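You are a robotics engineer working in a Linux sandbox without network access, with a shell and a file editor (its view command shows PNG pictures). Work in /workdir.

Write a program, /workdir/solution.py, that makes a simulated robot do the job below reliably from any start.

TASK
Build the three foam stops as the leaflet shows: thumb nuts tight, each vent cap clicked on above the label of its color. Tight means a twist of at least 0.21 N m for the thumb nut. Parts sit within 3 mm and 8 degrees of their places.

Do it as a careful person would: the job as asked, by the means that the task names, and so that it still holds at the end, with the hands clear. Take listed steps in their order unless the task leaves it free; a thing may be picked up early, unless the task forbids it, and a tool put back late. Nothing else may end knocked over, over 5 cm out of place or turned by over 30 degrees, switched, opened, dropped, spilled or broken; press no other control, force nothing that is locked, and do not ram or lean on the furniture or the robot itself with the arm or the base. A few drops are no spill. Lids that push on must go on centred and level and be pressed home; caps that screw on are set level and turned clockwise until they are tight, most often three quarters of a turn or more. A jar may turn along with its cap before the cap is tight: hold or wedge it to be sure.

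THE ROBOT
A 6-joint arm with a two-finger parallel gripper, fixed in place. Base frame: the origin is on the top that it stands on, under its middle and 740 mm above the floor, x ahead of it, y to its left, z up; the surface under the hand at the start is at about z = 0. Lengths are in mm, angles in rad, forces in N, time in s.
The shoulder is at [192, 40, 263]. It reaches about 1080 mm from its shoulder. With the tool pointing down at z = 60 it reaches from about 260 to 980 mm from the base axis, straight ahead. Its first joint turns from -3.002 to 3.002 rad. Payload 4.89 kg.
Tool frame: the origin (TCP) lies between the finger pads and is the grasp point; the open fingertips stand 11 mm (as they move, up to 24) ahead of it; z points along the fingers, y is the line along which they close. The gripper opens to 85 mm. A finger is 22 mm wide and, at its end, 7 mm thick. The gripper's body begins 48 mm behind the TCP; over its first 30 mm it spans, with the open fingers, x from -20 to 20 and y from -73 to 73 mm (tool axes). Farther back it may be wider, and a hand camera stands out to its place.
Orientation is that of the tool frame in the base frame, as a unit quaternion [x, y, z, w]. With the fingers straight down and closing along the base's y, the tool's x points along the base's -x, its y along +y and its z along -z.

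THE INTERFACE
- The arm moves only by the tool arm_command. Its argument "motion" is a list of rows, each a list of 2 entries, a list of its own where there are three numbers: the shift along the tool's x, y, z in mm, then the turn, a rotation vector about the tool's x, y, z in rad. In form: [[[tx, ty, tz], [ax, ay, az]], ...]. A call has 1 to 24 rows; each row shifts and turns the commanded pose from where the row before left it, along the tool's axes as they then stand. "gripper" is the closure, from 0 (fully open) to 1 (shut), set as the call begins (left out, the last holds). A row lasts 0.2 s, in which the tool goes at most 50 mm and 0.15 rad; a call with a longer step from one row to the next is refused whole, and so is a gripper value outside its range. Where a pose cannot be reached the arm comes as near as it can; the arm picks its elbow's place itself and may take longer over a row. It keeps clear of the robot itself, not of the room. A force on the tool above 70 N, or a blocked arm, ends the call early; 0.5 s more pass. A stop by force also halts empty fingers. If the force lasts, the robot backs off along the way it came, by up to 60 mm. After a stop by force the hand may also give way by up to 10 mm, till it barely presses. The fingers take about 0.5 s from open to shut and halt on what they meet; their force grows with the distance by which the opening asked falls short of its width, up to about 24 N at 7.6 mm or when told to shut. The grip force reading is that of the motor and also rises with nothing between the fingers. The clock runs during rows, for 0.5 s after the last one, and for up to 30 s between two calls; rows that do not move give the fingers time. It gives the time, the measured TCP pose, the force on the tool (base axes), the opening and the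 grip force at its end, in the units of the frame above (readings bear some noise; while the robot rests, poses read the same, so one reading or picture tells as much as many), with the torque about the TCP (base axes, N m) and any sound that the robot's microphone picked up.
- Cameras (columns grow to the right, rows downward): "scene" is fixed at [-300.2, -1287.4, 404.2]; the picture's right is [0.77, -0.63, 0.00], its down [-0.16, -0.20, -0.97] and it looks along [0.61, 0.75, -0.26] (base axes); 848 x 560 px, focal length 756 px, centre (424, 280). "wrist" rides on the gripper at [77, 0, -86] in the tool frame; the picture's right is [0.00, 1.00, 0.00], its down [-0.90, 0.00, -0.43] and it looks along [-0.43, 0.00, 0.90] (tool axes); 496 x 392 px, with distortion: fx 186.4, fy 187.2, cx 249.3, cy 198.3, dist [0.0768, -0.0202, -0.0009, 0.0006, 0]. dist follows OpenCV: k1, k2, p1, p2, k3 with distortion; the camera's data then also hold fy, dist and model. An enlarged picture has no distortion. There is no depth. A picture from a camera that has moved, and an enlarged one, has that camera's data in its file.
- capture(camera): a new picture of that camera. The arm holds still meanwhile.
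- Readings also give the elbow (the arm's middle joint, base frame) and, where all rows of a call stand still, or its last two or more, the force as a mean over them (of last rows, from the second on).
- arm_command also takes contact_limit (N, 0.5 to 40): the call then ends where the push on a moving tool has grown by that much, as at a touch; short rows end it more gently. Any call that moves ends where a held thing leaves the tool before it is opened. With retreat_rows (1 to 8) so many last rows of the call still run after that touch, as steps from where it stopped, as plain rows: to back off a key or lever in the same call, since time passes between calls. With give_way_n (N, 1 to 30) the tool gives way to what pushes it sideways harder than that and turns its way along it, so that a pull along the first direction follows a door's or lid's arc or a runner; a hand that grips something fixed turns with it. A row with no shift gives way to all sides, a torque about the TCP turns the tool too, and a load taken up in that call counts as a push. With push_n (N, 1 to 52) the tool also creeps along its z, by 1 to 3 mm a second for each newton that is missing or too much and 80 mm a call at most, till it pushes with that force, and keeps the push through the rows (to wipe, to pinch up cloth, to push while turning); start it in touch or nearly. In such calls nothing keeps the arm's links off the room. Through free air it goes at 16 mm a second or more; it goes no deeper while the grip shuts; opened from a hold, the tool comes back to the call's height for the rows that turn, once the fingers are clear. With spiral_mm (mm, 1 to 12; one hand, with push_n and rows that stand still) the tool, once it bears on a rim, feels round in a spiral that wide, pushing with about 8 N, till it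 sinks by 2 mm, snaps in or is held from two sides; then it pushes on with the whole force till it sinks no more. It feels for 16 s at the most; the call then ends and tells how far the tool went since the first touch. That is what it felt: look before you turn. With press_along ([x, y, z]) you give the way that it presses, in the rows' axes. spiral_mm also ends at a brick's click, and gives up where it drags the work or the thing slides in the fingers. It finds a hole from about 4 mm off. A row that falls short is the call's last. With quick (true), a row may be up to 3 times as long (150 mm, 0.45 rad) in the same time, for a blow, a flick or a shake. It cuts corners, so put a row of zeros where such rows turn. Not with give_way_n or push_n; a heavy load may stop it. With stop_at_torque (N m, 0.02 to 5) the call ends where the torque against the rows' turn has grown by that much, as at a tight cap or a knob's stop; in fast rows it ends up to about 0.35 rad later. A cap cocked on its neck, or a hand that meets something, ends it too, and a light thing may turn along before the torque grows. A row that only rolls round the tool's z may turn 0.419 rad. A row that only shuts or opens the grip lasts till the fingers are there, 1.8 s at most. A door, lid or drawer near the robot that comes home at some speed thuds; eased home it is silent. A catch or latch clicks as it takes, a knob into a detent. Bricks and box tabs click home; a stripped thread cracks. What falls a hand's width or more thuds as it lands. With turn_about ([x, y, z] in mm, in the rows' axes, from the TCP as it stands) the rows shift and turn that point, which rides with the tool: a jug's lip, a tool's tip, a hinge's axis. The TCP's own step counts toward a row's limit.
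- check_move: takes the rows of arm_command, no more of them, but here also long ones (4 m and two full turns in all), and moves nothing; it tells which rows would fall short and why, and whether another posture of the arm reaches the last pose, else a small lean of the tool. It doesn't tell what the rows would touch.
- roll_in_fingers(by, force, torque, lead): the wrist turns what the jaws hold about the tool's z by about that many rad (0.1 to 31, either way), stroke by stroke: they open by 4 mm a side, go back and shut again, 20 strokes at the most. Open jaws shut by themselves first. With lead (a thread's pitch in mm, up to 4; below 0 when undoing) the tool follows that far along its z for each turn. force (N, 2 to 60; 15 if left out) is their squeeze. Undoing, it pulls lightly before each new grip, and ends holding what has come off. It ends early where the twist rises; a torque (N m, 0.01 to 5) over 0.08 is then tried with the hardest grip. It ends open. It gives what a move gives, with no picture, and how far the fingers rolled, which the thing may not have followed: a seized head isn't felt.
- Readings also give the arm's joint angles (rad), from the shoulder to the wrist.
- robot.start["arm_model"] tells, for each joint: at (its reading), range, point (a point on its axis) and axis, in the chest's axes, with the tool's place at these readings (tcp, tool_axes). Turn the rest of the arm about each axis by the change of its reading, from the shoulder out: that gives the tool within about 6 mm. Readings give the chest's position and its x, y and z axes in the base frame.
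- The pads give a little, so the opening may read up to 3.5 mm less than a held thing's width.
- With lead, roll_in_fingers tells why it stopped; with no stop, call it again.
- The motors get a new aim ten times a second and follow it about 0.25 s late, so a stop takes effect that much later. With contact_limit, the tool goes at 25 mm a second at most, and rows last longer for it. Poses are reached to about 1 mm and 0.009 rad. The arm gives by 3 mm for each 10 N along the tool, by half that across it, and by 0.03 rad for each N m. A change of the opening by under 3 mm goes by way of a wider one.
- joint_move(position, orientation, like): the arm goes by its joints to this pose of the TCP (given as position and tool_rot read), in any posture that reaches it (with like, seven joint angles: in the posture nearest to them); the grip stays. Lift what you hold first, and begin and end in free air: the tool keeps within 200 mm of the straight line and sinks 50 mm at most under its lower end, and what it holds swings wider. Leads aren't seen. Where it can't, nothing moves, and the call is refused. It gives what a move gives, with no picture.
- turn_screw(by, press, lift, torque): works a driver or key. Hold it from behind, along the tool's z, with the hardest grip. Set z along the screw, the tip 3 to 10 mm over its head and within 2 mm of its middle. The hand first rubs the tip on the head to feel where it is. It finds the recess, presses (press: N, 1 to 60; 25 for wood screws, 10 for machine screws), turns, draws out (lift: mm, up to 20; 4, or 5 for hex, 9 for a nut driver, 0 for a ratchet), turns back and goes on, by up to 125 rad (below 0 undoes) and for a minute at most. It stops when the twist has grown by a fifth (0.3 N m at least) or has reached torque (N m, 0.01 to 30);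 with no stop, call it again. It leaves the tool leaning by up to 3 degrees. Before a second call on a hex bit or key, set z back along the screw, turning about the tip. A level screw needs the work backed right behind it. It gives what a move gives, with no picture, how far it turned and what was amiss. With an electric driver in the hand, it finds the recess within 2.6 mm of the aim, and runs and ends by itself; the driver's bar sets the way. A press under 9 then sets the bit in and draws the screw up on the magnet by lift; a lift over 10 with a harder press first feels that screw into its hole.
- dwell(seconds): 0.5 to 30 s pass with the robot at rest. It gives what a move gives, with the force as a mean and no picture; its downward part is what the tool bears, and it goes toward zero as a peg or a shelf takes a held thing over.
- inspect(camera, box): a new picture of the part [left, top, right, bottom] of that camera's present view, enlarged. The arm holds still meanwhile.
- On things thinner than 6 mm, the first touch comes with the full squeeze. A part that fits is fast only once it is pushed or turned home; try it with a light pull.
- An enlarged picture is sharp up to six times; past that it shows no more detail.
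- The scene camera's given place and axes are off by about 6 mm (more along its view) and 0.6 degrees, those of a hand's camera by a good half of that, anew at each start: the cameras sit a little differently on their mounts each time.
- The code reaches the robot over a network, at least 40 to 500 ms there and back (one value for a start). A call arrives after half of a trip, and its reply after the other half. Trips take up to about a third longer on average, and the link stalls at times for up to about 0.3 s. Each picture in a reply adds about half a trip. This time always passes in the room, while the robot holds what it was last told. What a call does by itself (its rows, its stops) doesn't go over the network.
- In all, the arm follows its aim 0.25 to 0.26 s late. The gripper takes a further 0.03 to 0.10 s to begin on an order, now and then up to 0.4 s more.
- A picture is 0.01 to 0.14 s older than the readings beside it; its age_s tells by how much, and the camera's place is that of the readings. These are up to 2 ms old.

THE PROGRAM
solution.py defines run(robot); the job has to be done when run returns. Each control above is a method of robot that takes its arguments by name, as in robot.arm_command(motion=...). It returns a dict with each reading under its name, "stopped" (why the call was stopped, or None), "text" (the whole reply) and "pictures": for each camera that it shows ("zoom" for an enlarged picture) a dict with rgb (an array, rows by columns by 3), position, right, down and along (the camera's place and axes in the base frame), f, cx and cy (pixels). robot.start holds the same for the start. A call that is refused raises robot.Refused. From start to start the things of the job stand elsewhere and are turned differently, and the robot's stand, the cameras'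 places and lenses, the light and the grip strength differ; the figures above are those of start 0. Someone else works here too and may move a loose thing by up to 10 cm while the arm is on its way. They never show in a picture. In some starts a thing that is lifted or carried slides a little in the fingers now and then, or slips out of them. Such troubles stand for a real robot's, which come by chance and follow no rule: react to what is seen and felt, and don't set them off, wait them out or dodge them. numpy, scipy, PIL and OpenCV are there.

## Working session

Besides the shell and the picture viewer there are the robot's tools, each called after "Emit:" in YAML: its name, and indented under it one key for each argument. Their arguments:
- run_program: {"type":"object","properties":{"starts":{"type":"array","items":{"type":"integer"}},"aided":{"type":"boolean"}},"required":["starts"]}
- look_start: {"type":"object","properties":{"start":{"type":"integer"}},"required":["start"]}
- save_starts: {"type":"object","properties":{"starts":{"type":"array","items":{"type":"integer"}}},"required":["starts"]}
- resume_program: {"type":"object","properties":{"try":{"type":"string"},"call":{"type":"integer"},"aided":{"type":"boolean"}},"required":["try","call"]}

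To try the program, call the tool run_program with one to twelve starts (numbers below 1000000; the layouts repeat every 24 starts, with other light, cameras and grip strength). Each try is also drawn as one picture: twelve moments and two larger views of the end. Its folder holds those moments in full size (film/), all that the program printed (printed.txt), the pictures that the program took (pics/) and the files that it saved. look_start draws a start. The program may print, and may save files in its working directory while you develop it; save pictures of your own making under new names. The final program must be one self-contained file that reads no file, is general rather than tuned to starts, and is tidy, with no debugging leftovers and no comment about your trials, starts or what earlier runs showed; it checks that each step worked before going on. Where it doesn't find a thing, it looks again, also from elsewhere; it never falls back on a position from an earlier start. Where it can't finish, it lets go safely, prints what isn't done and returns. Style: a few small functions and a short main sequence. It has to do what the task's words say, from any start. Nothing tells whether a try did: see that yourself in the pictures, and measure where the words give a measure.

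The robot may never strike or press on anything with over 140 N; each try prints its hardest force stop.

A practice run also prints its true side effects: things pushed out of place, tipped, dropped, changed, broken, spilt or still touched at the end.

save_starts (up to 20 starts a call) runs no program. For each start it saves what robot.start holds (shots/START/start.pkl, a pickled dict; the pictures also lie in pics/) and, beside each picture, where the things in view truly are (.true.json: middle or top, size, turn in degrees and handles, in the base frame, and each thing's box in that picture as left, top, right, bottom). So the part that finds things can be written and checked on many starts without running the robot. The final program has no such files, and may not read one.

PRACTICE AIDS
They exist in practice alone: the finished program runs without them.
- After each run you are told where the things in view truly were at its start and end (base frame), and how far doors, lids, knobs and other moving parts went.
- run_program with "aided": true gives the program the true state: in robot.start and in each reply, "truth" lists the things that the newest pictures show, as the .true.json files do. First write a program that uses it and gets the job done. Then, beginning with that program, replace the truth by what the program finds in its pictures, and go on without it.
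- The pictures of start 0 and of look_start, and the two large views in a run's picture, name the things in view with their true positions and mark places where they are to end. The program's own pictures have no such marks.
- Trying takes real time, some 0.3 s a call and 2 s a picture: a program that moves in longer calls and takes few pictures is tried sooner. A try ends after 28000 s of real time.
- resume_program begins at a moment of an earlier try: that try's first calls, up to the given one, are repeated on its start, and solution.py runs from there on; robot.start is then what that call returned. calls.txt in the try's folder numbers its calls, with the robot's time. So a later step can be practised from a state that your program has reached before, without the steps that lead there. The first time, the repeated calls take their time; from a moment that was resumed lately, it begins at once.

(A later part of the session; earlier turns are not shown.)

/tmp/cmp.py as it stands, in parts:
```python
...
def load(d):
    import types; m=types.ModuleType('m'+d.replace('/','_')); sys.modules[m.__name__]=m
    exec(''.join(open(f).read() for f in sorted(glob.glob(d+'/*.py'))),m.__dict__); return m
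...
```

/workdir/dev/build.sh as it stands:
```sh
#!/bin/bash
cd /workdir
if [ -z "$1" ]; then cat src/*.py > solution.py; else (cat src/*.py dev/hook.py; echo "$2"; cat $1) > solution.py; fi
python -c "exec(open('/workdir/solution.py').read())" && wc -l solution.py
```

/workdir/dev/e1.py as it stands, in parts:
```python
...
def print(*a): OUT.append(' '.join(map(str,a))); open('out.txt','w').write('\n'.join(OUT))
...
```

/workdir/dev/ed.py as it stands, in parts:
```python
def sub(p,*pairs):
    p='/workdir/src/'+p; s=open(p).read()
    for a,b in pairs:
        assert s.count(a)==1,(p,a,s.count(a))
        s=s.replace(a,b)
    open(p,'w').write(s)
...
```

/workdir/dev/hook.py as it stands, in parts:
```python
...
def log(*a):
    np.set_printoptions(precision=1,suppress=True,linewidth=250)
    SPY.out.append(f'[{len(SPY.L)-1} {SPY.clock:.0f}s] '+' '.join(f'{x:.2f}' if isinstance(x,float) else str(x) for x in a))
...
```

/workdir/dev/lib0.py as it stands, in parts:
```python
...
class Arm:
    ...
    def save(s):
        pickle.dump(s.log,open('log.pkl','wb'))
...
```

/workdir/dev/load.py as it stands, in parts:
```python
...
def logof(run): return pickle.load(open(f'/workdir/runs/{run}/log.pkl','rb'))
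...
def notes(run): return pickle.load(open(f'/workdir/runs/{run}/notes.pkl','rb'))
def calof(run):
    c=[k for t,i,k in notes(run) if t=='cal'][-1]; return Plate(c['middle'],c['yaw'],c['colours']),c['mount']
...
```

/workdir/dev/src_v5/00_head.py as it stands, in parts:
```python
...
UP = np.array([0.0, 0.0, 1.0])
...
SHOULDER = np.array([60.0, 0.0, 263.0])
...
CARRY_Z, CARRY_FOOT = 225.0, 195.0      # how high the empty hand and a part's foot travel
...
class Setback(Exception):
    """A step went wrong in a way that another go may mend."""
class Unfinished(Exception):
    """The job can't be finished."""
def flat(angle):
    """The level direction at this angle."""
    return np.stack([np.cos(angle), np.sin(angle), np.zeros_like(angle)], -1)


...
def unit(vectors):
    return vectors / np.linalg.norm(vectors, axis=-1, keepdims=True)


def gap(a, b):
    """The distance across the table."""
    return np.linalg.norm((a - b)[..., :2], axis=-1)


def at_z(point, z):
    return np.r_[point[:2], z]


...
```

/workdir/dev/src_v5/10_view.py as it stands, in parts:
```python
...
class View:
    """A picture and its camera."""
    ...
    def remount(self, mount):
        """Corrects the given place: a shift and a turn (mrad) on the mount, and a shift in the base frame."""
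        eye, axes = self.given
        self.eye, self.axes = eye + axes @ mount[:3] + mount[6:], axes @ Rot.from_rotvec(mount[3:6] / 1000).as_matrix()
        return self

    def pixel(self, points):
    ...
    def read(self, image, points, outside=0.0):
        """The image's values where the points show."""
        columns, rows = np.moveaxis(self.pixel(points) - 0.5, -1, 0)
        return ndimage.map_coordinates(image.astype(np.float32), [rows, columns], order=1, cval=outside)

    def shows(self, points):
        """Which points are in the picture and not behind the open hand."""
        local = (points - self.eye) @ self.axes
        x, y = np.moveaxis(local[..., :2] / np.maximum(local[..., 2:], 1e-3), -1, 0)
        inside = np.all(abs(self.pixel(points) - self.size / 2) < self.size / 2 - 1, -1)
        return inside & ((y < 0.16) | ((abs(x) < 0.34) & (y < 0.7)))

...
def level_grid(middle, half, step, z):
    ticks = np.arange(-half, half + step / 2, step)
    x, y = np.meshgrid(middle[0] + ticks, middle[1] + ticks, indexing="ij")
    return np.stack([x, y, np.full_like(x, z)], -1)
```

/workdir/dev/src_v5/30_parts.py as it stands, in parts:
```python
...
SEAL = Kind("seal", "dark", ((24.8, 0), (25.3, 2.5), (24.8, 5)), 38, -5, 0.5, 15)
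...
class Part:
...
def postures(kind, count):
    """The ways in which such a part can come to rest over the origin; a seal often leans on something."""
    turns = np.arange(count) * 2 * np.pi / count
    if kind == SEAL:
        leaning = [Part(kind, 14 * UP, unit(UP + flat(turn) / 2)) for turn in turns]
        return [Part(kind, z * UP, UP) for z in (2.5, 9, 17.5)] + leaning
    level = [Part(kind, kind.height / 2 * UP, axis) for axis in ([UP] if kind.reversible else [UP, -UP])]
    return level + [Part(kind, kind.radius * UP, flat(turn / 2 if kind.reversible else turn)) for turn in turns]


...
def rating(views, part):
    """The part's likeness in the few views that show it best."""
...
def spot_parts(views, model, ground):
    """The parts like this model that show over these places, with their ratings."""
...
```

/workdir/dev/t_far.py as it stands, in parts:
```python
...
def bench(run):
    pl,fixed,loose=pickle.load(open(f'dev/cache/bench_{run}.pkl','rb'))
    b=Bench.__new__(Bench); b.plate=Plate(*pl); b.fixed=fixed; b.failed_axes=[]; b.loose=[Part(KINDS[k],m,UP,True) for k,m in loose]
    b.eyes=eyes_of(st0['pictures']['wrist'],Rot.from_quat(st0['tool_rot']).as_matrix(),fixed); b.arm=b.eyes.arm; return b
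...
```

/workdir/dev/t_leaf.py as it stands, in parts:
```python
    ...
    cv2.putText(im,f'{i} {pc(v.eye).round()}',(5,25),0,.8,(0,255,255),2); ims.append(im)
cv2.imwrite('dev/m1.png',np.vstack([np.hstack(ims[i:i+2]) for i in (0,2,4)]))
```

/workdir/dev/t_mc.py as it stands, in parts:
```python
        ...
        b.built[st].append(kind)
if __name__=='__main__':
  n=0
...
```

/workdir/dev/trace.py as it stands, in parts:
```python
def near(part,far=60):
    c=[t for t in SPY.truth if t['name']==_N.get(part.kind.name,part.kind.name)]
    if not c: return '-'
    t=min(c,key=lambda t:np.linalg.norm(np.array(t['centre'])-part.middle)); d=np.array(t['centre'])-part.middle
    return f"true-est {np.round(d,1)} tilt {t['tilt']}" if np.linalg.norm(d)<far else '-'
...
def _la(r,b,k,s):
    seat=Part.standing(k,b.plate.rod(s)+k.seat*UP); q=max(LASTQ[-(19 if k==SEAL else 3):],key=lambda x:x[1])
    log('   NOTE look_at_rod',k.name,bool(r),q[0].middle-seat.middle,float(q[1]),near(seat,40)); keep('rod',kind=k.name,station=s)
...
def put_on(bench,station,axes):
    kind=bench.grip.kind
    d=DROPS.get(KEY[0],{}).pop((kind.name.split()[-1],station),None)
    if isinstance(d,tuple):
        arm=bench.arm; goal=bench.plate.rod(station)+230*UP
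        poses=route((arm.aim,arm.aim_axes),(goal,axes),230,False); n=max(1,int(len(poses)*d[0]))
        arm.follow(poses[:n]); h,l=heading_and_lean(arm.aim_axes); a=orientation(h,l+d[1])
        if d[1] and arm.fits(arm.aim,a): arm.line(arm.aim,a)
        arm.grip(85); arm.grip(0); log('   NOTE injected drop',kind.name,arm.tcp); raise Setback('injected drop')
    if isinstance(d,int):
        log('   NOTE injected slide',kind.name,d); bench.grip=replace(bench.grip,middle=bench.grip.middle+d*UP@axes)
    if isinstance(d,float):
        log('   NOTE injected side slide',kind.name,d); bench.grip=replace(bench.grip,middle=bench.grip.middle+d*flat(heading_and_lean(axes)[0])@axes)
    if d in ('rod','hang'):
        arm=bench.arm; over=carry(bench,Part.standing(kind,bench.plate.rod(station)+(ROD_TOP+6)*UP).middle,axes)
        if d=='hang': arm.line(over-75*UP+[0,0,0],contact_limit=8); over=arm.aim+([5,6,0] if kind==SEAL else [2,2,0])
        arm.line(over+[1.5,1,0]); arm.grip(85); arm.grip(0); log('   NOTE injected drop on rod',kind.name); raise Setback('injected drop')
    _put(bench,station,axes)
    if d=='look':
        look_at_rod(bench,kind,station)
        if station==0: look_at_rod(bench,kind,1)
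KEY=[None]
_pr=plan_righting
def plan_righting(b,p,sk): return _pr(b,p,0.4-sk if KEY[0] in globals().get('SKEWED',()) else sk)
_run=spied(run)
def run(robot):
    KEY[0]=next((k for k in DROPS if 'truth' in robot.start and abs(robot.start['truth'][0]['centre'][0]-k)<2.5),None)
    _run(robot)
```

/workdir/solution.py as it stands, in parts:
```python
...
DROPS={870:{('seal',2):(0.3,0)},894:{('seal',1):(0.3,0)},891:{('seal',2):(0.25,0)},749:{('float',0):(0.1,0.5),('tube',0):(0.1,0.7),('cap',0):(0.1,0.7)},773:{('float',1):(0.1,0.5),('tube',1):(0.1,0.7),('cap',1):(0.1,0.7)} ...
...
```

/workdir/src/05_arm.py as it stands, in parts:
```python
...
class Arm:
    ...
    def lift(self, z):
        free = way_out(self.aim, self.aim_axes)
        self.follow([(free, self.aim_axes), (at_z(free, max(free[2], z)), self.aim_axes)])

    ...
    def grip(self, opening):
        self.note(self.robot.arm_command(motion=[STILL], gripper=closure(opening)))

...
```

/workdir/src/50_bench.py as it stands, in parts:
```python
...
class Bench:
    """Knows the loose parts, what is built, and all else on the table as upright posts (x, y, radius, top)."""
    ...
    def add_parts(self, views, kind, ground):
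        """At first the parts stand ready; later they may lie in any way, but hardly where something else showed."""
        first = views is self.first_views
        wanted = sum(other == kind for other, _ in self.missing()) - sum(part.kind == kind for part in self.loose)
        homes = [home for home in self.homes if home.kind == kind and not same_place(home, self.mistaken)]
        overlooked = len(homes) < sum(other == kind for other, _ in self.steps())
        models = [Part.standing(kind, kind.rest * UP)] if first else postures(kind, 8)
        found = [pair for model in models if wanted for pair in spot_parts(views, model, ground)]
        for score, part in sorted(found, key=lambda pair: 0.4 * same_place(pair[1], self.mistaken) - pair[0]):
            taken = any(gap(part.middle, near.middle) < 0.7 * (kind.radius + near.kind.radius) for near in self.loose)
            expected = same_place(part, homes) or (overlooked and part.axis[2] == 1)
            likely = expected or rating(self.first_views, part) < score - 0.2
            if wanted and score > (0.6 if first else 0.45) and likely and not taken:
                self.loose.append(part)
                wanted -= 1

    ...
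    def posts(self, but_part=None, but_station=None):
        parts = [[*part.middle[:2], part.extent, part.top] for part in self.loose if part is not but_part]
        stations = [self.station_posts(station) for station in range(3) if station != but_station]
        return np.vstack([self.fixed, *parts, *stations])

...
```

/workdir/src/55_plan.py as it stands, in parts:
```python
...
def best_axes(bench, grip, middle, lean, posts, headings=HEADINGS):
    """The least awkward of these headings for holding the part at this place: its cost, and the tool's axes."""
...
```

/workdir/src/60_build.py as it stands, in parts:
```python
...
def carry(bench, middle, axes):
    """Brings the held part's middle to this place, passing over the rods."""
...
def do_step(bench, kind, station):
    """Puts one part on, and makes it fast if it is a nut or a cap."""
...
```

```bash
cd /workdir && cat dev/load.py; ls dev; cat src/10_view.py; python - <<'E'
import pickle
for s in (355,358):
    N=pickle.load(open(f'runs/032_start{s}/notes.pkl','rb'))
    print([(t,i) for t,i,k in N])
E
```

```text
import glob,pickle,json,sys,time
for f in sorted(glob.glob('/workdir/src/*.py')): exec(compile(open(f).read(),f,'exec'))
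np.set_printoptions(precision=1,suppress=True,linewidth=220)
def truth(s):
    T={}
    for f in glob.glob(f'/workdir/shots/{s}/pics/*.true.json'):
        for t in json.load(open(f))['things']: T[(t['name'],tuple(t['centre']))]=t
    return list(T.values())
def logof(run): return pickle.load(open(f'/workdir/runs/{run}/log.pkl','rb'))
KN={'chamber seal':SEAL,'float':FLOAT,'sight tube':TUBE,'chamber head':HEAD,'thumb nut':NUT,**{k.name:k for k in CAPS.values()}}
def tourdata(s,run=None):
    L=logof(run or f'008_start{s}'); m,y,c,mount=pickle.load(open(f'/workdir/dev/cal_{s}.pkl','rb'))
    W=[View(r['pictures']['wrist']).remount(mount) for n,k,r in L if n=='capture'][1:]
    return L,Plate(m,y,c),mount,W
KINDS={k.name:k for k in KN.values()}
def notes(run): return pickle.load(open(f'/workdir/runs/{run}/notes.pkl','rb'))
def calof(run):
    c=[k for t,i,k in notes(run) if t=='cal'][-1]; return Plate(c['middle'],c['yaw'],c['colours']),c['mount']
def tname(k): return {'seal':'chamber seal','head':'chamber head'}.get(k.name,k.name)
def first_tour(run):
    L=logof(run); plate,mount=calof(run); i1=[i for t,i,k in notes(run) if t=='cal'][-1]
    W=[View(r['pictures']['wrist']).remount(mount) for n,k,r in L[:i1+1] if n=='capture' and 'wrist' in r['pictures']][-24:]
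    return plate,W
RUNS=['009_start%d'%s for s in (0,1,2,6,7,9)]+['010_start%d'%s for s in (0,2,3,4,5,8)]
def ground_of(plate,views):
    along, across = np.mgrid[-640:641:4, -320:481:4]
    ground = plate.point(along[..., None], across[..., None])
    bare=sum(v.shows(ground)&(v.read(v.shades['table'],ground)>0.5) for v in views)
    table = cv2.fillConvexPoly(np.zeros(bare.shape, np.uint8), cv2.convexHull(np.argwhere(bare.T)), 1) > 0
    return ground,table
a.py
b.py
build.sh
c.py
cache
cache.py
cal.py
cal0.pkl
cal_0.pkl
cal_10.pkl
cal_6.pkl
cal_7.pkl
clean_v1.py
clean_v2.py
clean_v3.py
clean_v4.py
clean_v5.py
dig.sh
e1.py
e2.py
ed.py
ends.py
expA.py
expF.py
expG.py
expT.py
expU.py
fallen.py
hook.py
lib0.py
load.py
m1.png
m2.png
m3.png
mk.sh
mkbench.py
mont.py
newpost.py
replay.py
slips.py
src_v3
src_v4
src_v5
t2.py
t_397.py
t_aim.py
t_all.py
t_all2.py
t_bench.py
t_cover.py
t_det.py
t_drag.py
t_far.py
t_first.py
t_fit.py
t_leaf.py
t_leaf2.py
t_leaf3.py
t_margin.py
t_margin2.py
t_mc.py
t_mc2.py
t_mem.py
t_plan.py
t_plate.py
t_post.py
t_resurvey.py
t_round.py
t_route.py
t_route2.py
t_same.py
t_seat.py
t_self.py
t_self2.py
t_tour.py
t_trig.py
tr0.py
trace.py
trace_base.py
u.py
zooms.py
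# ---------------------------------------------------------------- pictures

class View:
    """A picture and its camera."""

    def __init__(self, picture):
        self.rgb = picture["rgb"]
        self.size = np.array(self.rgb.shape[1::-1])
        self.focal = np.array([picture["f"], picture.get("fy", picture["f"])])
        self.middle = np.array([picture["cx"], picture["cy"]])
        self.dist = np.array(picture.get("dist", np.zeros(5)), float)
        axes = Rot.from_matrix(np.column_stack([picture[k] for k in ("right", "down", "along")])).as_matrix()
        self.eye, self.axes = self.given = np.array(picture["position"], float), axes

    def remount(self, mount):
        """Corrects the given place: a shift and a turn (mrad) on the mount, and a shift in the base frame."""
        eye, axes = self.given
        self.eye, self.axes = eye + axes @ mount[:3] + mount[6:], axes @ Rot.from_rotvec(mount[3:6] / 1000).as_matrix()
        return self

    def pixel(self, points):
        local = (points - self.eye) @ self.axes
        depth = np.maximum(local[..., 2], 1e-3)
        x, y = local[..., 0] / depth, local[..., 1] / depth
        k1, k2, p1, p2, _ = self.dist
        r2 = np.minimum(x * x + y * y, 3.5)
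        gain = 1 + k1 * r2 + k2 * r2 * r2
        bent = [x * gain + 2 * p1 * x * y + p2 * (r2 + 2 * x * x), y * gain + 2 * p2 * x * y + p1 * (r2 + 2 * y * y)]
        return np.stack(bent, -1) * self.focal + self.middle

    def read(self, image, points, outside=0.0):
        """The image's values where the points show."""
        columns, rows = np.moveaxis(self.pixel(points) - 0.5, -1, 0)
        return ndimage.map_coordinates(image.astype(np.float32), [rows, columns], order=1, cval=outside)

    def shows(self, points):
        """Which points are in the picture and not behind the open hand."""
        local = (points - self.eye) @ self.axes
        x, y = np.moveaxis(local[..., :2] / np.maximum(local[..., 2:], 1e-3), -1, 0)
        inside = np.all(abs(self.pixel(points) - self.size / 2) < self.size / 2 - 1, -1)
        return inside & ((y < 0.16) | ((abs(x) < 0.34) & (y < 0.7)))

    @lru_cache(maxsize=100)
    def shade(self, name):
        """An image that steps up by about one onto a thing of that shade."""
        rgb = cv2.GaussianBlur(self.rgb / np.float32(255), (0, 0), 0.6)
        hue, sat, val = cv2.split(cv2.cvtColor(rgb, cv2.COLOR_RGB2HSV))
        warmth = np.log((rgb[..., 0] + 0.02) / (rgb[..., 1] + 0.02))
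        strong, table = (sat > 0.5) & (val > 0.13), (sat > 0.27) & (val > 0.1) & (hue > 148) & (hue < 205)
        usual_sat, usual_val, usual_warmth = (np.median(image[table | ~table.any()]) for image in (sat, val, warmth))
        clear = (warmth < 0.08) & (val > 0.6 * usual_val) & ((sat < 0.3) | table)
        dark = 2 * np.log(usual_val / np.maximum(val, 0.04))
        grey = np.clip(2 - abs(warmth - 0.05) / 0.2, 0, 1.2)
        return {"table": (sat > 0.45 * usual_sat) & (val > 0.08) & (hue > 140) & (hue < 210),
                "red": strong & ((hue < 14) | (hue > 340)),
                "orange": strong & (hue >= 18) & (hue < 38) & (val > 0.3),
                "yellow": (strong | (val > 0.85)) & (hue >= 34) & (hue < 80),
                "brass": ((sat > 0.5) | (val > 0.85)) & (val > 0.06) & (hue >= 32) & (hue < 105),
                "bright": val / usual_val - 0.3,
                "dark": dark, "grey": grey * (val < 1.5 * usual_val), "metal": np.maximum(dark, grey),
                "paper": (sat < 0.25) & (val > 1.3 * usual_val),
                "wood": (sat > 0.45) & (hue > 12) & (hue < 38) & (val < 1.5 * usual_val),
                "green": (sat > 0.4) & (val > 0.13) & (hue > 85) & (hue < 145),
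                "glass": np.maximum((warmth - usual_warmth) / 0.11, -0.5) * clear}[name]


def find_edges(view, image, points, outward, span):
    """Where the image falls most steeply within the span of each point, and by how much it falls there."""
    offsets = np.linspace(-span, span, 41)
    profiles = view.read(image, points[:, None] + outward[:, None] * offsets[:, None], np.nan)
    fall = np.nan_to_num(-ndimage.gaussian_filter1d(profiles, 1.5, axis=1, order=1))
    peak = fall.argmax(1)[:, None]
    weights = np.maximum(fall - 0.5 * fall.max(1, keepdims=True), 0) * (abs(np.arange(41) - peak) < 10) + 1e-12
    clear = (fall * (abs(offsets - offsets[peak]) < 1.6)).sum(1) * (abs(peak[:, 0] - 20) < 19)
    return points + outward * ((weights * offsets).sum(1) / weights.sum(1))[:, None], clear


def level_grid(middle, half, step, z):
    ticks = np.arange(-half, half + step / 2, step)
    x, y = np.meshgrid(middle[0] + ticks, middle[1] + ticks, indexing="ij")
    return np.stack([x, y, np.full_like(x, z)], -1)
[('cal', 98), ('survey', 98), ('fit', 101), ('rod', 122), ('fit', 124), ('survey', 173), ('fit', 176), ('rod', 202), ('survey', 242), ('survey', 281), ('survey', 319), ('survey', 357), ('survey', 396), ('survey', 435), ('survey', 473), ('survey', 511), ('survey', 550)]
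[('cal', 99), ('survey', 99), ('fit', 102), ('survey', 149), ('fit', 157), ('fit', 157), ('fit', 157), ('posture', 157), ('fit', 176), ('fit', 176), ('fit', 176), ('posture', 176), ('fit', 178), ('rod', 201), ('fit', 203), ('rod', 227), ('fit', 231), ('survey', 276), ('survey', 314), ('survey', 352), ('survey', 391), ('survey', 430), ('survey', 468), ('survey', 506), ('survey', 545), ('survey', 584)]
```

```bash
cd /workdir && cat > dev/t_ontop.py <<'E'
import sys; sys.path.insert(0,'dev')
from load import *
from PIL import Image
def tour_views(run,upto):
    L=logof(run); plate,mount=calof(run); n=[k['n'] for t,i,k in notes(run) if t=='survey' and i==upto][0]
    return plate,[View(r['pictures']['wrist']).remount(mount) for nm,k,r in L[:upto+1] if nm=='capture' and 'wrist' in r['pictures']][-n:],L
CASES=[('032_start355',173,np.array([748,-211,25.])),('032_start358',276,np.array([313,-779,19.]))]
if __name__=='__main__':
  rows=[]
  for run,upto,c in CASES:
    plate,W,L=tour_views(run,upto)
    print([t for nm,k,r in L[upto-12:upto+1] for t in r.get('truth',[]) if gap(np.array(t['centre']),c)<5][-1:])
    tiles=[]
    for v in sorted([v for v in W if v.shows(c)],key=lambda v:np.linalg.norm(v.eye-c))[:6]:
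        x,y=v.pixel(c).astype(int); im=np.pad(v.rgb,((30,30),(30,30),(0,0)))[y+5:y+55,x+5:x+55]; tiles.append(cv2.resize(im,(200,200),interpolation=cv2.INTER_CUBIC))
    rows.append(np.hstack(tiles+[np.zeros_like(tiles[0])]*(6-len(tiles))))
    g=level_grid(c,60,4,0).reshape(-1,3)
    for m in postures(SEAL,8)+[Part(SEAL,25*UP,UP)]+[Part(SEAL,19*UP,unit(UP+flat(t))) for t in np.arange(8)*np.pi/4]:
        print(m.middle[2],m.axis*10,[(round(s,2),p.middle) for s,p in spot_parts(W,m,g)],rating(W,replace(m,middle=g+m.middle)).max().round(2))
  Image.fromarray(np.vstack(rows)).save('dev/m1.png')
E
python dev/t_ontop.py
```

```text
[{'name': 'chamber seal', 'centre': [748.0, -211.0, 25.0], 'size': [51.0, 51.0, 5.0], 'yaw': 98.0, 'tilt': 180, 'foot_top_z': [22.0, 27.0]}]
2.5 [ 0.  0. 10.] [(np.float64(0.47), array([ 758.7, -221.7,    2.5]))] 0.43
9.0 [ 0.  0. 10.] [(np.float64(0.56), array([ 754.5, -218.2,    9. ]))] 0.54
17.5 [ 0.  0. 10.] [(np.float64(0.52), array([ 749.3, -212.9,   17.5]))] 0.47
14.0 [4.5 0.  8.9] [(np.float64(0.38), array([ 751.5, -214.8,   14. ]))] 0.35
14.0 [3.2 3.2 8.9] [(np.float64(0.44), array([ 752. , -215.5,   14. ]))] 0.43
14.0 [0.  4.5 8.9] [(np.float64(0.46), array([ 754. , -217.5,   14. ]))] 0.39
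14.0 [-3.2  3.2  8.9] [(np.float64(0.42), array([ 754.6, -217.2,   14. ]))] 0.37
14.0 [-4.5  0.   8.9] [(np.float64(0.43), array([ 754.8, -216.8,   14. ]))] 0.38
14.0 [-3.2 -3.2  8.9] [(np.float64(0.37), array([ 753.8, -215.3,   14. ]))] 0.35
14.0 [-0.  -4.5  8.9] [(np.float64(0.32), array([ 750.9, -210.8,   14. ]))] 0.31
14.0 [ 3.2 -3.2  8.9] [(np.float64(0.34), array([ 749.4, -211. ,   14. ]))] 0.3
25.0 [ 0.  0. 10.] [(np.float64(0.52), array([ 747. , -207.5,   25. ]))] 0.49
19.0 [7.1 0.  7.1] [(np.float64(0.34), array([ 744.8, -206.7,   19. ]))] 0.32
19.0 [5.  5.  7.1] [(np.float64(0.36), array([ 745.1, -208. ,   19. ]))] 0.34
19.0 [0.  7.1 7.1] [(np.float64(0.38), array([ 752.9, -214.9,   19. ]))] 0.38
19.0 [-5.   5.   7.1] [(np.float64(0.39), array([ 745.7, -206.7,   19. ]))] 0.35
19.0 [-7.1  0.   7.1] [(np.float64(0.38), array([ 745.2, -207.5,   19. ]))] 0.37
19.0 [-5.  -5.   7.1] [(np.float64(0.32), array([ 744.1, -207.6,   19. ]))] 0.32
19.0 [-0.  -7.1  7.1] [] 0.24
19.0 [ 5.  -5.   7.1] [] 0.28
[{'name': 'chamber seal', 'centre': [313.0, -779.0, 19.0], 'size': [51.0, 51.0, 5.0], 'yaw': -87.0, 'tilt': 45, 'foot_top_z': [-4.0, 42.0]}]
2.5 [ 0.  0. 10.] [(np.float64(0.48), array([ 307.6, -783.6,    2.5]))] 0.43
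9.0 [ 0.  0. 10.] [(np.float64(0.49), array([ 309. , -781.5,    9. ]))] 0.46
17.5 [ 0.  0. 10.] [(np.float64(0.43), array([ 310.5, -780.5,   17.5]))] 0.36
14.0 [4.5 0.  8.9] [(np.float64(0.51), array([ 311.2, -782. ,   14. ]))] 0.43
14.0 [3.2 3.2 8.9] [(np.float64(0.49), array([ 310.5, -780.5,   14. ]))] 0.42
14.0 [0.  4.5 8.9] [(np.float64(0.53), array([ 310., -781.,   14.]))] 0.42
14.0 [-3.2  3.2  8.9] [(np.float64(0.51), array([ 311.2, -780.6,   14. ]))] 0.47
14.0 [-4.5  0.   8.9] [(np.float64(0.52), array([ 311.7, -779.7,   14. ]))] 0.48
14.0 [-3.2 -3.2  8.9] [(np.float64(0.47), array([ 312. , -778.5,   14. ]))] 0.44
14.0 [-0.  -4.5  8.9] [(np.float64(0.36), array([ 310.2, -780.7,   14. ]))] 0.32
14.0 [ 3.2 -3.2  8.9] [(np.float64(0.43), array([ 310. , -781.5,   14. ]))] 0.36
25.0 [ 0.  0. 10.] [(np.float64(0.34), array([ 312.2, -777.3,   25. ]))] 0.3
19.0 [7.1 0.  7.1] [(np.float64(0.69), array([ 314. , -779.5,   19. ]))] 0.66
19.0 [5.  5.  7.1] [(np.float64(0.56), array([ 312.8, -777.8,   19. ]))] 0.54
19.0 [0.  7.1 7.1] [(np.float64(0.43), array([ 312., -778.,   19.]))] 0.4
19.0 [-5.   5.   7.1] [(np.float64(0.38), array([ 313.8, -779. ,   19. ]))] 0.36
19.0 [-7.1  0.   7.1] [(np.float64(0.4), array([ 315. , -778.5,   19. ]))] 0.35
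19.0 [-5.  -5.   7.1] [(np.float64(0.46), array([ 312.5, -779. ,   19. ]))] 0.46
19.0 [-0.  -7.1  7.1] [] 0.24
19.0 [ 5.  -5.   7.1] [(np.float64(0.33), array([ 311.8, -783. ,   19. ]))] 0.32
```

View /workdir/dev/m1.png

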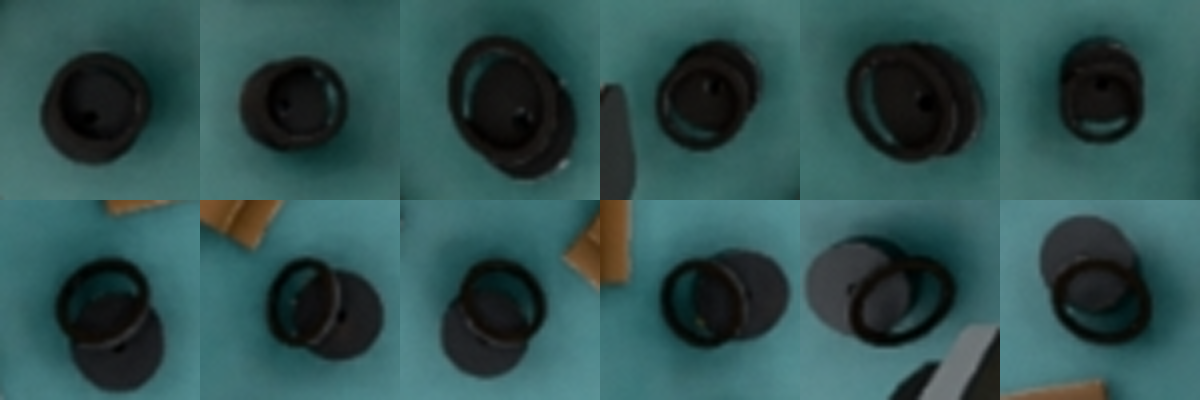

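```bash
cd /workdir && python - <<'E'
import sys; sys.path.insert(0,'dev')
from ed import *
sub('50_bench.py',
('''            taken = any(gap(part.middle, near.middle) < 0.7 * (kind.radius + near.kind.radius) for near in self.loose)
''','''            rivals = [other for other in self.loose if first or (other.kind == SEAL) == (kind == SEAL)]
            taken = any(gap(part.middle, other.middle) < 0.7 * (kind.radius + other.kind.radius) for other in rivals)
'''))
sub('30_parts.py',
('''a seal often leans on something."""''','''a seal often lies or leans on something."""'''),
('''        leaning = [Part(kind, 14 * UP, unit(UP + flat(turn) / 2)) for turn in turns]
        return [Part(kind, z * UP, UP) for z in (2.5, 9, 17.5)] + leaning''',
'''        leaning = [Part(kind, z * UP, unit(UP + slope * way)) for z, slope in ((13, 0.4), (19, 1)) for way in flat(turns)]
        return [Part(kind, z * UP, UP) for z in (2.5, 9, 17.5, 24.5)] + leaning'''))
s=open('dev/trace.py').read()
s=s.replace("    if isinstance(d,tuple):\n","""    if isinstance(d,list):
        arm=bench.arm; p=min([p for p in bench.loose if d[0] in p.kind.name],key=lambda p:abs(gap(p.middle,SHOULDER)-600)+gap(p.middle,arm.tcp)/3)
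        m=at_z(p.middle+d[1]*flat(d[2]),p.top+kind.height/2+d[3]); a=best_axes(bench,bench.grip,m,bench.grip.lean,bench.posts())[1]
        carry(bench,m,a); arm.grip(85); arm.lift(CARRY_Z); arm.grip(0); log('   NOTE injected drop over',d,kind.name,m); raise Setback('injected drop')
    if isinstance(d,tuple):
""")
s=s.replace("LASTQ[-(19 if k==SEAL else 3):]","LASTQ[-(19 if k==SEAL else 3):]")
s=s.replace("KEY=[None]\n","KEY=[None]\n_steps=Bench.steps\n_ds=do_step\ndef do_step(b,k,s):\n    if k.name in globals().get('STOP',()): raise Unfinished('dev stop')\n    _ds(b,k,s)\n")
open('dev/trace.py','w').write(s)
E
awk 'length>120{print FILENAME": "FNR": "length}' src/*.py
```

```text
src/30_parts.py: 108: 122
```

```bash
cd /workdir && python - <<'E'
import sys; sys.path.insert(0,'dev')
from ed import *
sub('30_parts.py',("[Part(kind, z * UP, unit(UP + slope * way)) for z, slope in ((13, 0.4), (19, 1)) for way in flat(turns)]","[Part(kind, z * UP, unit(UP + tip * way)) for z, tip in ((13, 0.4), (19, 1)) for way in flat(turns)]"))
E
dev/build.sh dev/trace.py "S=lambda a,b,c:{('seal',0):a,('seal',1):b,('seal',2):c}
DROPS={894:S(['nut',12,1,12],['float',3,2,8],['head',8,2,10]),382:S(['cap',20,1,12],['nut',25,3,12],['head',32,0,10]),749:S(['float',22,1,8],['head',30,4,10],['head',16,2,10]),773:S(['cap',3,1,12],['head',40,2,10],['head',3,1,10]),645:S(['tube',30,1,10],['nut',2,2,12],['head',20,4,10]),321:S(['head',35,3,10],['cap',24,2,10],['tube',5,2,8])};STRIP=0;STOP=('sight tube',)"
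```

```text
1534 solution.py
```

Emit:
run_program:
  starts: [355,358,3,14,6,0]
  aided: true

```text
start 355: the program ran to its end; ended at 2195 s after 837 calls; force stops 0; side effects: none; picture: runs/033_start355/film.png
truly, at the start (base frame, mm): chamber seal middle [894.0, -250.0, 18.0], turned -41.0 degrees; float middle [479.0, 96.0, 18.0], turned -146.0 degrees; sight tube middle [423.0, 156.0, 40.0], turned -70.0 degrees; chamber head middle [585.0, -544.0, 11.0], turned -43.0 degrees; chamber seal middle [946.0, -297.0, 18.0], turned -41.0 degrees; float middle [598.0, 61.0, 18.0], turned 144.0 degrees; sight tube middle [648.0, -81.0, 40.0], turned -62.0 degrees; chamber head middle [755.0, -219.0, 11.0], turned 18.0 degrees; chamber seal middle [999.0, -343.0, 18.0], turned -41.0 degrees; float middle [516.0, 6.0, 18.0], turned 153.0 degrees; sight tube middle [316.0, -64.0, 40.0], turned 17.0 degrees; chamber head middle [1056.0, -126.0, 11.0], turned -82.0 degrees; thumb nut middle [749.0, -402.0, 7.0], turned 140.0 degrees; orange vent cap middle [453.0, -355.0, 10.0], turned 38.0 degrees; thumb nut middle [717.0, -336.0, 7.0], turned 128.0 degrees; green vent cap middle [594.0, -17.0, 10.0], turned -119.0 degrees
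truly, at the end (base frame, mm): chamber seal middle [500.0, -139.0, 41.0], turned -11.0 degrees; float middle [479.0, 96.0, 18.0], turned -146.0 degrees; sight tube middle [423.0, 156.0, 40.0], turned -70.0 degrees; chamber head middle [585.0, -544.0, 11.0], turned -43.0 degrees; chamber seal middle [569.0, -208.0, 41.0], turned 27.0 degrees; float middle [598.0, 61.0, 18.0], turned 144.0 degrees; sight tube middle [648.0, -81.0, 40.0], turned -62.0 degrees; chamber head middle [834.0, -264.0, 11.0], turned -55.0 degrees; chamber seal middle [948.0, -294.0, 15.0], turned -171.0 degrees; float middle [516.0, 6.0, 18.0], turned 153.0 degrees; sight tube middle [316.0, -64.0, 40.0], turned 17.0 degrees; chamber head middle [1056.0, -126.0, 11.0], turned -82.0 degrees; thumb nut middle [749.0, -402.0, 7.0], turned 140.0 degrees; orange vent cap middle [453.0, -355.0, 10.0], turned 38.0 degrees; thumb nut middle [717.0, -336.0, 7.0], turned 129.0 degrees; green vent cap middle [594.0, -17.0, 10.0], turned -119.0 degrees
seal, foam stop 1: injected drop
seal, foam stop 2: injected drop
seal, foam stop 3: injected drop
seal, foam stop 3: it did not go all the way on
seal, foam stop 3: it did not go all the way on
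seal, foam stop 3: it did not go all the way on
seal, foam stop 3: it did not go all the way on
seal, foam stop 3: none was found
seal, foam stop 3: none was found
seal, foam stop 3: none was found
seal, foam stop 3: none was found
seal, foam stop 3: the fingers met something beside it
Stopped: the seal could not be put on. Not done: seal on foam stop 3, float on foam stop 1, float on foam stop 2, float on foam stop 3, sight tube on foam stop 1, sight tube on foam stop 2, sight tube on foam stop 3, head on foam stop 1, head on foam stop 2, head on foam stop 3, thumb nut on foam stop 1, thumb nut on foam stop 2, thumb nut on foam stop 3, orange vent cap on foam stop 1, green vent cap on foam stop 2, red vent cap on foam stop 3.

start 358: the program ran to its end; ended at 968 s after 461 calls; force stops 0; side effects: none; picture: runs/033_start358/film.png
truly, at the start (base frame, mm): chamber seal middle [382.0, -817.0, 18.0], turned -87.0 degrees; float middle [354.0, -565.0, 18.0], turned -112.0 degrees; sight tube middle [287.0, -302.0, 40.0], turned -107.0 degrees; chamber head middle [189.0, -924.0, 11.0], turned 158.0 degrees; chamber seal middle [386.0, -887.0, 18.0], turned -87.0 degrees; float middle [115.0, -407.0, 18.0], turned -45.0 degrees; sight tube middle [228.0, -212.0, 40.0], turned 3.0 degrees; chamber head middle [423.0, -514.0, 11.0], turned 117.0 degrees; chamber seal middle [389.0, -957.0, 18.0], turned -87.0 degrees; float middle [447.0, -441.0, 18.0], turned 166.0 degrees; sight tube middle [435.0, -267.0, 40.0], turned -170.0 degrees; chamber head middle [292.0, -783.0, 11.0], turned 131.0 degrees; thumb nut middle [390.0, -664.0, 7.0], turned -57.0 degrees; orange vent cap middle [455.0, -720.0, 10.0], turned -164.0 degrees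; thumb nut middle [108.0, -531.0, 7.0], turned -34.0 degrees; green vent cap middle [58.0, -434.0, 10.0], turned -92.0 degrees
truly, at the end (base frame, mm): chamber seal middle [255.0, -452.0, 41.0], turned 3.0 degrees; float middle [256.0, -648.0, 68.0], turned -119.0 degrees; sight tube middle [287.0, -302.0, 40.0], turned -107.0 degrees; chamber head middle [189.0, -924.0, 11.0], turned 158.0 degrees; chamber seal middle [255.0, -550.0, 41.0], turned -147.0 degrees; float middle [256.0, -452.0, 68.0], turned 30.0 degrees; sight tube middle [228.0, -212.0, 40.0], turned 3.0 degrees; chamber head middle [422.0, -517.0, 11.0], turned 114.0 degrees; chamber seal middle [255.0, -648.0, 41.0], turned 70.0 degrees; float middle [255.0, -550.0, 68.0], turned -149.0 degrees; sight tube middle [435.0, -267.0, 40.0], turned -170.0 degrees; chamber head middle [292.0, -783.0, 11.0], turned 131.0 degrees; thumb nut middle [391.0, -664.0, 7.0], turned -57.0 degrees; orange vent cap middle [454.0, -721.0, 10.0], turned -165.0 degrees; thumb nut middle [108.0, -531.0, 7.0], turned -34.0 degrees; green vent cap middle [58.0, -434.0, 10.0], turned -92.0 degrees
seal, foam stop 1: injected drop
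seal, foam stop 2: injected drop
seal, foam stop 3: injected drop
Stopped: dev stop. Not done: sight tube on foam stop 1, sight tube on foam stop 2, sight tube on foam stop 3, head on foam stop 1, head on foam stop 2, head on foam stop 3, thumb nut on foam stop 1, thumb nut on foam stop 2, thumb nut on foam stop 3, orange vent cap on foam stop 1, green vent cap on foam stop 2, red vent cap on foam stop 3.

start 3: the program ran to its end; ended at 2216 s after 979 calls; force stops 0; side effects: none; picture: runs/033_start3/film.png
truly, at the start (base frame, mm): chamber seal middle [749.0, -158.0, 18.0], turned -55.0 degrees; float middle [341.0, -136.0, 18.0], turned 37.0 degrees; sight tube middle [320.0, -238.0, 40.0], turned -70.0 degrees; chamber head middle [781.0, -375.0, 11.0], turned 52.0 degrees; chamber seal middle [790.0, -215.0, 18.0], turned -55.0 degrees; float middle [265.0, 169.0, 18.0], turned -158.0 degrees; sight tube middle [456.0, 300.0, 40.0], turned 48.0 degrees; chamber head middle [656.0, -122.0, 11.0], turned -86.0 degrees; chamber seal middle [830.0, -272.0, 18.0], turned -55.0 degrees; float middle [487.0, 123.0, 18.0], turned 16.0 degrees; sight tube middle [532.0, 4.0, 40.0], turned -146.0 degrees; chamber head middle [916.0, -211.0, 11.0], turned -34.0 degrees; thumb nut middle [590.0, -323.0, 7.0], turned -96.0 degrees; orange vent cap middle [423.0, 89.0, 10.0], turned -113.0 degrees; thumb nut middle [727.0, -52.0, 7.0], turned 46.0 degrees; green vent cap middle [514.0, -261.0, 10.0], turned -158.0 degrees
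truly, at the end (base frame, mm): chamber seal middle [499.0, -137.0, 41.0], turned 71.0 degrees; float middle [341.0, -136.0, 18.0], turned 37.0 degrees; sight tube middle [320.0, -238.0, 40.0], turned -70.0 degrees; chamber head middle [781.0, -375.0, 11.0], turned 52.0 degrees; chamber seal middle [429.0, -68.0, 41.0], turned 6.0 degrees; float middle [265.0, 169.0, 18.0], turned -158.0 degrees; sight tube middle [456.0, 300.0, 40.0], turned 48.0 degrees; chamber head middle [656.0, -122.0, 11.0], turned -86.0 degrees; chamber seal middle [643.0, -141.0, 19.0], turned 65.0 degrees; float middle [487.0, 123.0, 18.0], turned 16.0 degrees; sight tube middle [532.0, 4.0, 40.0], turned -146.0 degrees; chamber head middle [916.0, -211.0, 11.0], turned -34.0 degrees; thumb nut middle [590.0, -323.0, 7.0], turned -96.0 degrees; orange vent cap middle [423.0, 89.0, 10.0], turned -113.0 degrees; thumb nut middle [727.0, -52.0, 7.0], turned 46.0 degrees; green vent cap middle [514.0, -261.0, 10.0], turned -158.0 degrees
seal, foam stop 1: injected drop
seal, foam stop 2: injected drop
seal, foam stop 2: none was found
seal, foam stop 2: none was found
seal, foam stop 2: none was found
seal, foam stop 2: none was found
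seal, foam stop 2: none was found
seal, foam stop 2: none was found
seal, foam stop 2: none was found
seal, foam stop 2: none was found
seal, foam stop 3: none was found
seal, foam stop 3: none was found
seal, foam stop 3: none was found
seal, foam stop 3: none was found
seal, foam stop 3: none was found
seal, foam stop 3: none was found
seal, foam stop 3: none was found
seal, foam stop 3: none was found
seal, foam stop 3: none was found
seal, foam stop 3: none was found
Stopped: the seal could not be put on. Not done: seal on foam stop 3, float on foam stop 1, float on foam stop 2, float on foam stop 3, sight tube on foam stop 1, sight tube on foam stop 2, sight tube on foam stop 3, head on foam stop 1, head on foam stop 2, head on foam stop 3, thumb nut on foam stop 1, thumb nut on foam stop 2, thumb nut on foam stop 3, orange vent cap on foam stop 1, green vent cap on foam stop 2, red vent cap on foam stop 3.

start 14: the program ran to its end; ended at 1460 s after 611 calls; force stops 0; side effects: none; picture: runs/033_start14/film.png
truly, at the start (base frame, mm): chamber seal middle [773.0, -186.0, 18.0], turned -49.0 degrees; float middle [593.0, -143.0, 18.0], turned -158.0 degrees; sight tube middle [521.0, 7.0, 40.0], turned -76.0 degrees; chamber head middle [462.0, -354.0, 11.0], turned -62.0 degrees; chamber seal middle [819.0, -239.0, 18.0], turned -49.0 degrees; float middle [505.0, -74.0, 18.0], turned 175.0 degrees; sight tube middle [377.0, 198.0, 40.0], turned 88.0 degrees; chamber head middle [694.0, -358.0, 11.0], turned 42.0 degrees; chamber seal middle [865.0, -291.0, 18.0], turned -49.0 degrees; float middle [398.0, -286.0, 18.0], turned -66.0 degrees; sight tube middle [279.0, -37.0, 40.0], turned -42.0 degrees; chamber head middle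 [778.0, -328.0, 11.0], turned -73.0 degrees; thumb nut middle [514.0, -461.0, 7.0], turned 153.0 degrees; orange vent cap middle [449.0, 94.0, 10.0], turned 123.0 degrees; thumb nut middle [800.0, -471.0, 7.0], turned -117.0 degrees; green vent cap middle [250.0, -143.0, 10.0], turned -177.0 degrees
truly, at the end (base frame, mm): chamber seal middle [429.0, -139.0, 41.0], turned 124.0 degrees; float middle [569.0, -278.0, 68.0], turned -173.0 degrees; sight tube middle [521.0, 7.0, 40.0], turned -76.0 degrees; chamber head middle [462.0, -354.0, 11.0], turned -62.0 degrees; chamber seal middle [498.0, -208.0, 41.0], turned 74.0 degrees; float middle [429.0, -140.0, 68.0], turned -131.0 degrees; sight tube middle [377.0, 198.0, 40.0], turned 88.0 degrees; chamber head middle [696.0, -360.0, 11.0], turned 41.0 degrees; chamber seal middle [568.0, -278.0, 41.0], turned -130.0 degrees; float middle [499.0, -209.0, 68.0], turned 17.0 degrees; sight tube middle [279.0, -37.0, 40.0], turned -42.0 degrees; chamber head middle [778.0, -328.0, 11.0], turned -73.0 degrees; thumb nut middle [514.0, -461.0, 7.0], turned 153.0 degrees; orange vent cap middle [449.0, 94.0, 10.0], turned 123.0 degrees; thumb nut middle [800.0, -471.0, 7.0], turned -117.0 degrees; green vent cap middle [250.0, -143.0, 10.0], turned -177.0 degrees
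seal, foam stop 1: injected drop
seal, foam stop 2: injected drop
seal, foam stop 3: injected drop
seal, foam stop 3: none was found
seal, foam stop 3: none was found
seal, foam stop 3: none was found
seal, foam stop 3: none was found
Stopped: dev stop. Not done: sight tube on foam stop 1, sight tube on foam stop 2, sight tube on foam stop 3, head on foam stop 1, head on foam stop 2, head on foam stop 3, thumb nut on foam stop 1, thumb nut on foam stop 2, thumb nut on foam stop 3, orange vent cap on foam stop 1, green vent cap on foam stop 2, red vent cap on foam stop 3.

start 6: the program ran to its end; ended at 1642 s after 680 calls; force stops 0; side effects: none; picture: runs/033_start6/film.png
truly, at the start (base frame, mm): chamber seal middle [645.0, -16.0, 18.0], turned -51.0 degrees; float middle [438.0, -229.0, 18.0], turned -154.0 degrees; sight tube middle [484.0, 70.0, 40.0], turned -144.0 degrees; chamber head middle [675.0, -272.0, 11.0], turned -12.0 degrees; chamber seal middle [689.0, -71.0, 18.0], turned -51.0 degrees; float middle [393.0, 200.0, 18.0], turned -53.0 degrees; sight tube middle [182.0, 123.0, 40.0], turned 56.0 degrees; chamber head middle [819.0, -320.0, 11.0], turned -31.0 degrees; chamber seal middle [733.0, -125.0, 18.0], turned -51.0 degrees; float middle [252.0, 82.0, 18.0], turned -95.0 degrees; sight tube middle [391.0, 308.0, 40.0], turned -1.0 degrees; chamber head middle [934.0, -145.0, 11.0], turned 134.0 degrees; thumb nut middle [606.0, -127.0, 7.0], turned 105.0 degrees; orange vent cap middle [493.0, 144.0, 10.0], turned 5.0 degrees; thumb nut middle [534.0, -3.0, 7.0], turned 127.0 degrees; green vent cap middle [359.0, 386.0, 10.0], turned 136.0 degrees
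truly, at the end (base frame, mm): chamber seal middle [358.0, 2.0, 41.0], turned -86.0 degrees; float middle [438.0, -229.0, 18.0], turned -154.0 degrees; sight tube middle [484.0, 70.0, 40.0], turned -144.0 degrees; chamber head middle [675.0, -272.0, 11.0], turned -12.0 degrees; chamber seal middle [428.0, -67.0, 41.0], turned -41.0 degrees; float middle [393.0, 200.0, 18.0], turned -53.0 degrees; sight tube middle [182.0, 123.0, 40.0], turned 56.0 degrees; chamber head middle [819.0, -320.0, 11.0], turned -31.0 degrees; chamber seal middle [660.0, -286.0, 20.0], turned -133.0 degrees; float middle [252.0, 82.0, 18.0], turned -95.0 degrees; sight tube middle [391.0, 308.0, 40.0], turned -1.0 degrees; chamber head middle [934.0, -145.0, 11.0], turned 134.0 degrees; thumb nut middle [606.0, -127.0, 7.0], turned 105.0 degrees; orange vent cap middle [493.0, 144.0, 10.0], turned 5.0 degrees; thumb nut middle [534.0, -3.0, 7.0], turned 127.0 degrees; green vent cap middle [359.0, 386.0, 10.0], turned 136.0 degrees
seal, foam stop 1: injected drop
seal, foam stop 2: injected drop
seal, foam stop 3: injected drop
seal, foam stop 3: none was found
seal, foam stop 3: none was found
seal, foam stop 3: none was found
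seal, foam stop 3: none was found
seal, foam stop 3: none was found
seal, foam stop 3: none was found
seal, foam stop 3: none was found
seal, foam stop 3: none was found
seal, foam stop 3: none was found
Stopped: the seal could not be put on. Not done: seal on foam stop 3, float on foam stop 1, float on foam stop 2, float on foam stop 3, sight tube on foam stop 1, sight tube on foam stop 2, sight tube on foam stop 3, head on foam stop 1, head on foam stop 2, head on foam stop 3, thumb nut on foam stop 1, thumb nut on foam stop 2, thumb nut on foam stop 3, orange vent cap on foam stop 1, green vent cap on foam stop 2, red vent cap on foam stop 3.

start 0: the program ran to its end; ended at 1363 s after 602 calls; force stops 0; side effects: none; picture: runs/033_start0/film.png
truly, at the start (base frame, mm): chamber seal middle [321.0, -804.0, 18.0], turned -92.0 degrees; float middle [352.0, -558.0, 18.0], turned -156.0 degrees; sight tube middle [71.0, -526.0, 40.0], turned 137.0 degrees; chamber head middle [37.0, -684.0, 11.0], turned -155.0 degrees; chamber seal middle [319.0, -874.0, 18.0], turned -92.0 degrees; float middle [340.0, -421.0, 18.0], turned -112.0 degrees; sight tube middle [152.0, -265.0, 40.0], turned -145.0 degrees; chamber head middle [181.0, -818.0, 11.0], turned 111.0 degrees; chamber seal middle [317.0, -944.0, 18.0], turned -92.0 degrees; float middle [253.0, -91.0, 18.0], turned 5.0 degrees; sight tube middle [458.0, -177.0, 40.0], turned -85.0 degrees; chamber head middle [276.0, -694.0, 11.0], turned -177.0 degrees; thumb nut middle [351.0, -713.0, 7.0], turned -94.0 degrees; orange vent cap middle [230.0, -293.0, 10.0], turned 151.0 degrees; thumb nut middle [125.0, -611.0, 7.0], turned -95.0 degrees; green vent cap middle [437.0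, -476.0, 10.0], turned 66.0 degrees
truly, at the end (base frame, mm): chamber seal middle [254.0, -688.0, 19.0], turned -157.0 degrees; float middle [352.0, -558.0, 18.0], turned -156.0 degrees; sight tube middle [71.0, -526.0, 40.0], turned 137.0 degrees; chamber head middle [37.0, -684.0, 11.0], turned -155.0 degrees; chamber seal middle [205.0, -402.0, 41.0], turned 66.0 degrees; float middle [340.0, -421.0, 18.0], turned -112.0 degrees; sight tube middle [152.0, -265.0, 40.0], turned -145.0 degrees; chamber head middle [181.0, -818.0, 11.0], turned 111.0 degrees; chamber seal middle [205.0, -500.0, 41.0], turned 164.0 degrees; float middle [253.0, -91.0, 18.0], turned 5.0 degrees; sight tube middle [458.0, -177.0, 40.0], turned -85.0 degrees; chamber head middle [276.0, -694.0, 11.0], turned -177.0 degrees; thumb nut middle [351.0, -713.0, 7.0], turned -94.0 degrees; orange vent cap middle [230.0, -293.0, 10.0], turned 151.0 degrees; thumb nut middle [125.0, -611.0, 7.0], turned -95.0 degrees; green vent cap middle [438.0, -475.0, 10.0], turned 65.0 degrees
seal, foam stop 1: injected drop
seal, foam stop 2: injected drop
seal, foam stop 3: none was found
seal, foam stop 3: none was found
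seal, foam stop 3: none was found
seal, foam stop 3: none was found
seal, foam stop 3: none was found
seal, foam stop 3: none was found
seal, foam stop 3: none was found
seal, foam stop 3: none was found
seal, foam stop 3: none was found
seal, foam stop 3: none was found
Stopped: the seal could not be put on. Not done: seal on foam stop 3, float on foam stop 1, float on foam stop 2, float on foam stop 3, sight tube on foam stop 1, sight tube on foam stop 2, sight tube on foam stop 3, head on foam stop 1, head on foam stop 2, head on foam stop 3, thumb nut on foam stop 1, thumb nut on foam stop 2, thumb nut on foam stop 3, orange vent cap on foam stop 1, green vent cap on foam stop 2, red vent cap on foam stop 3.
```

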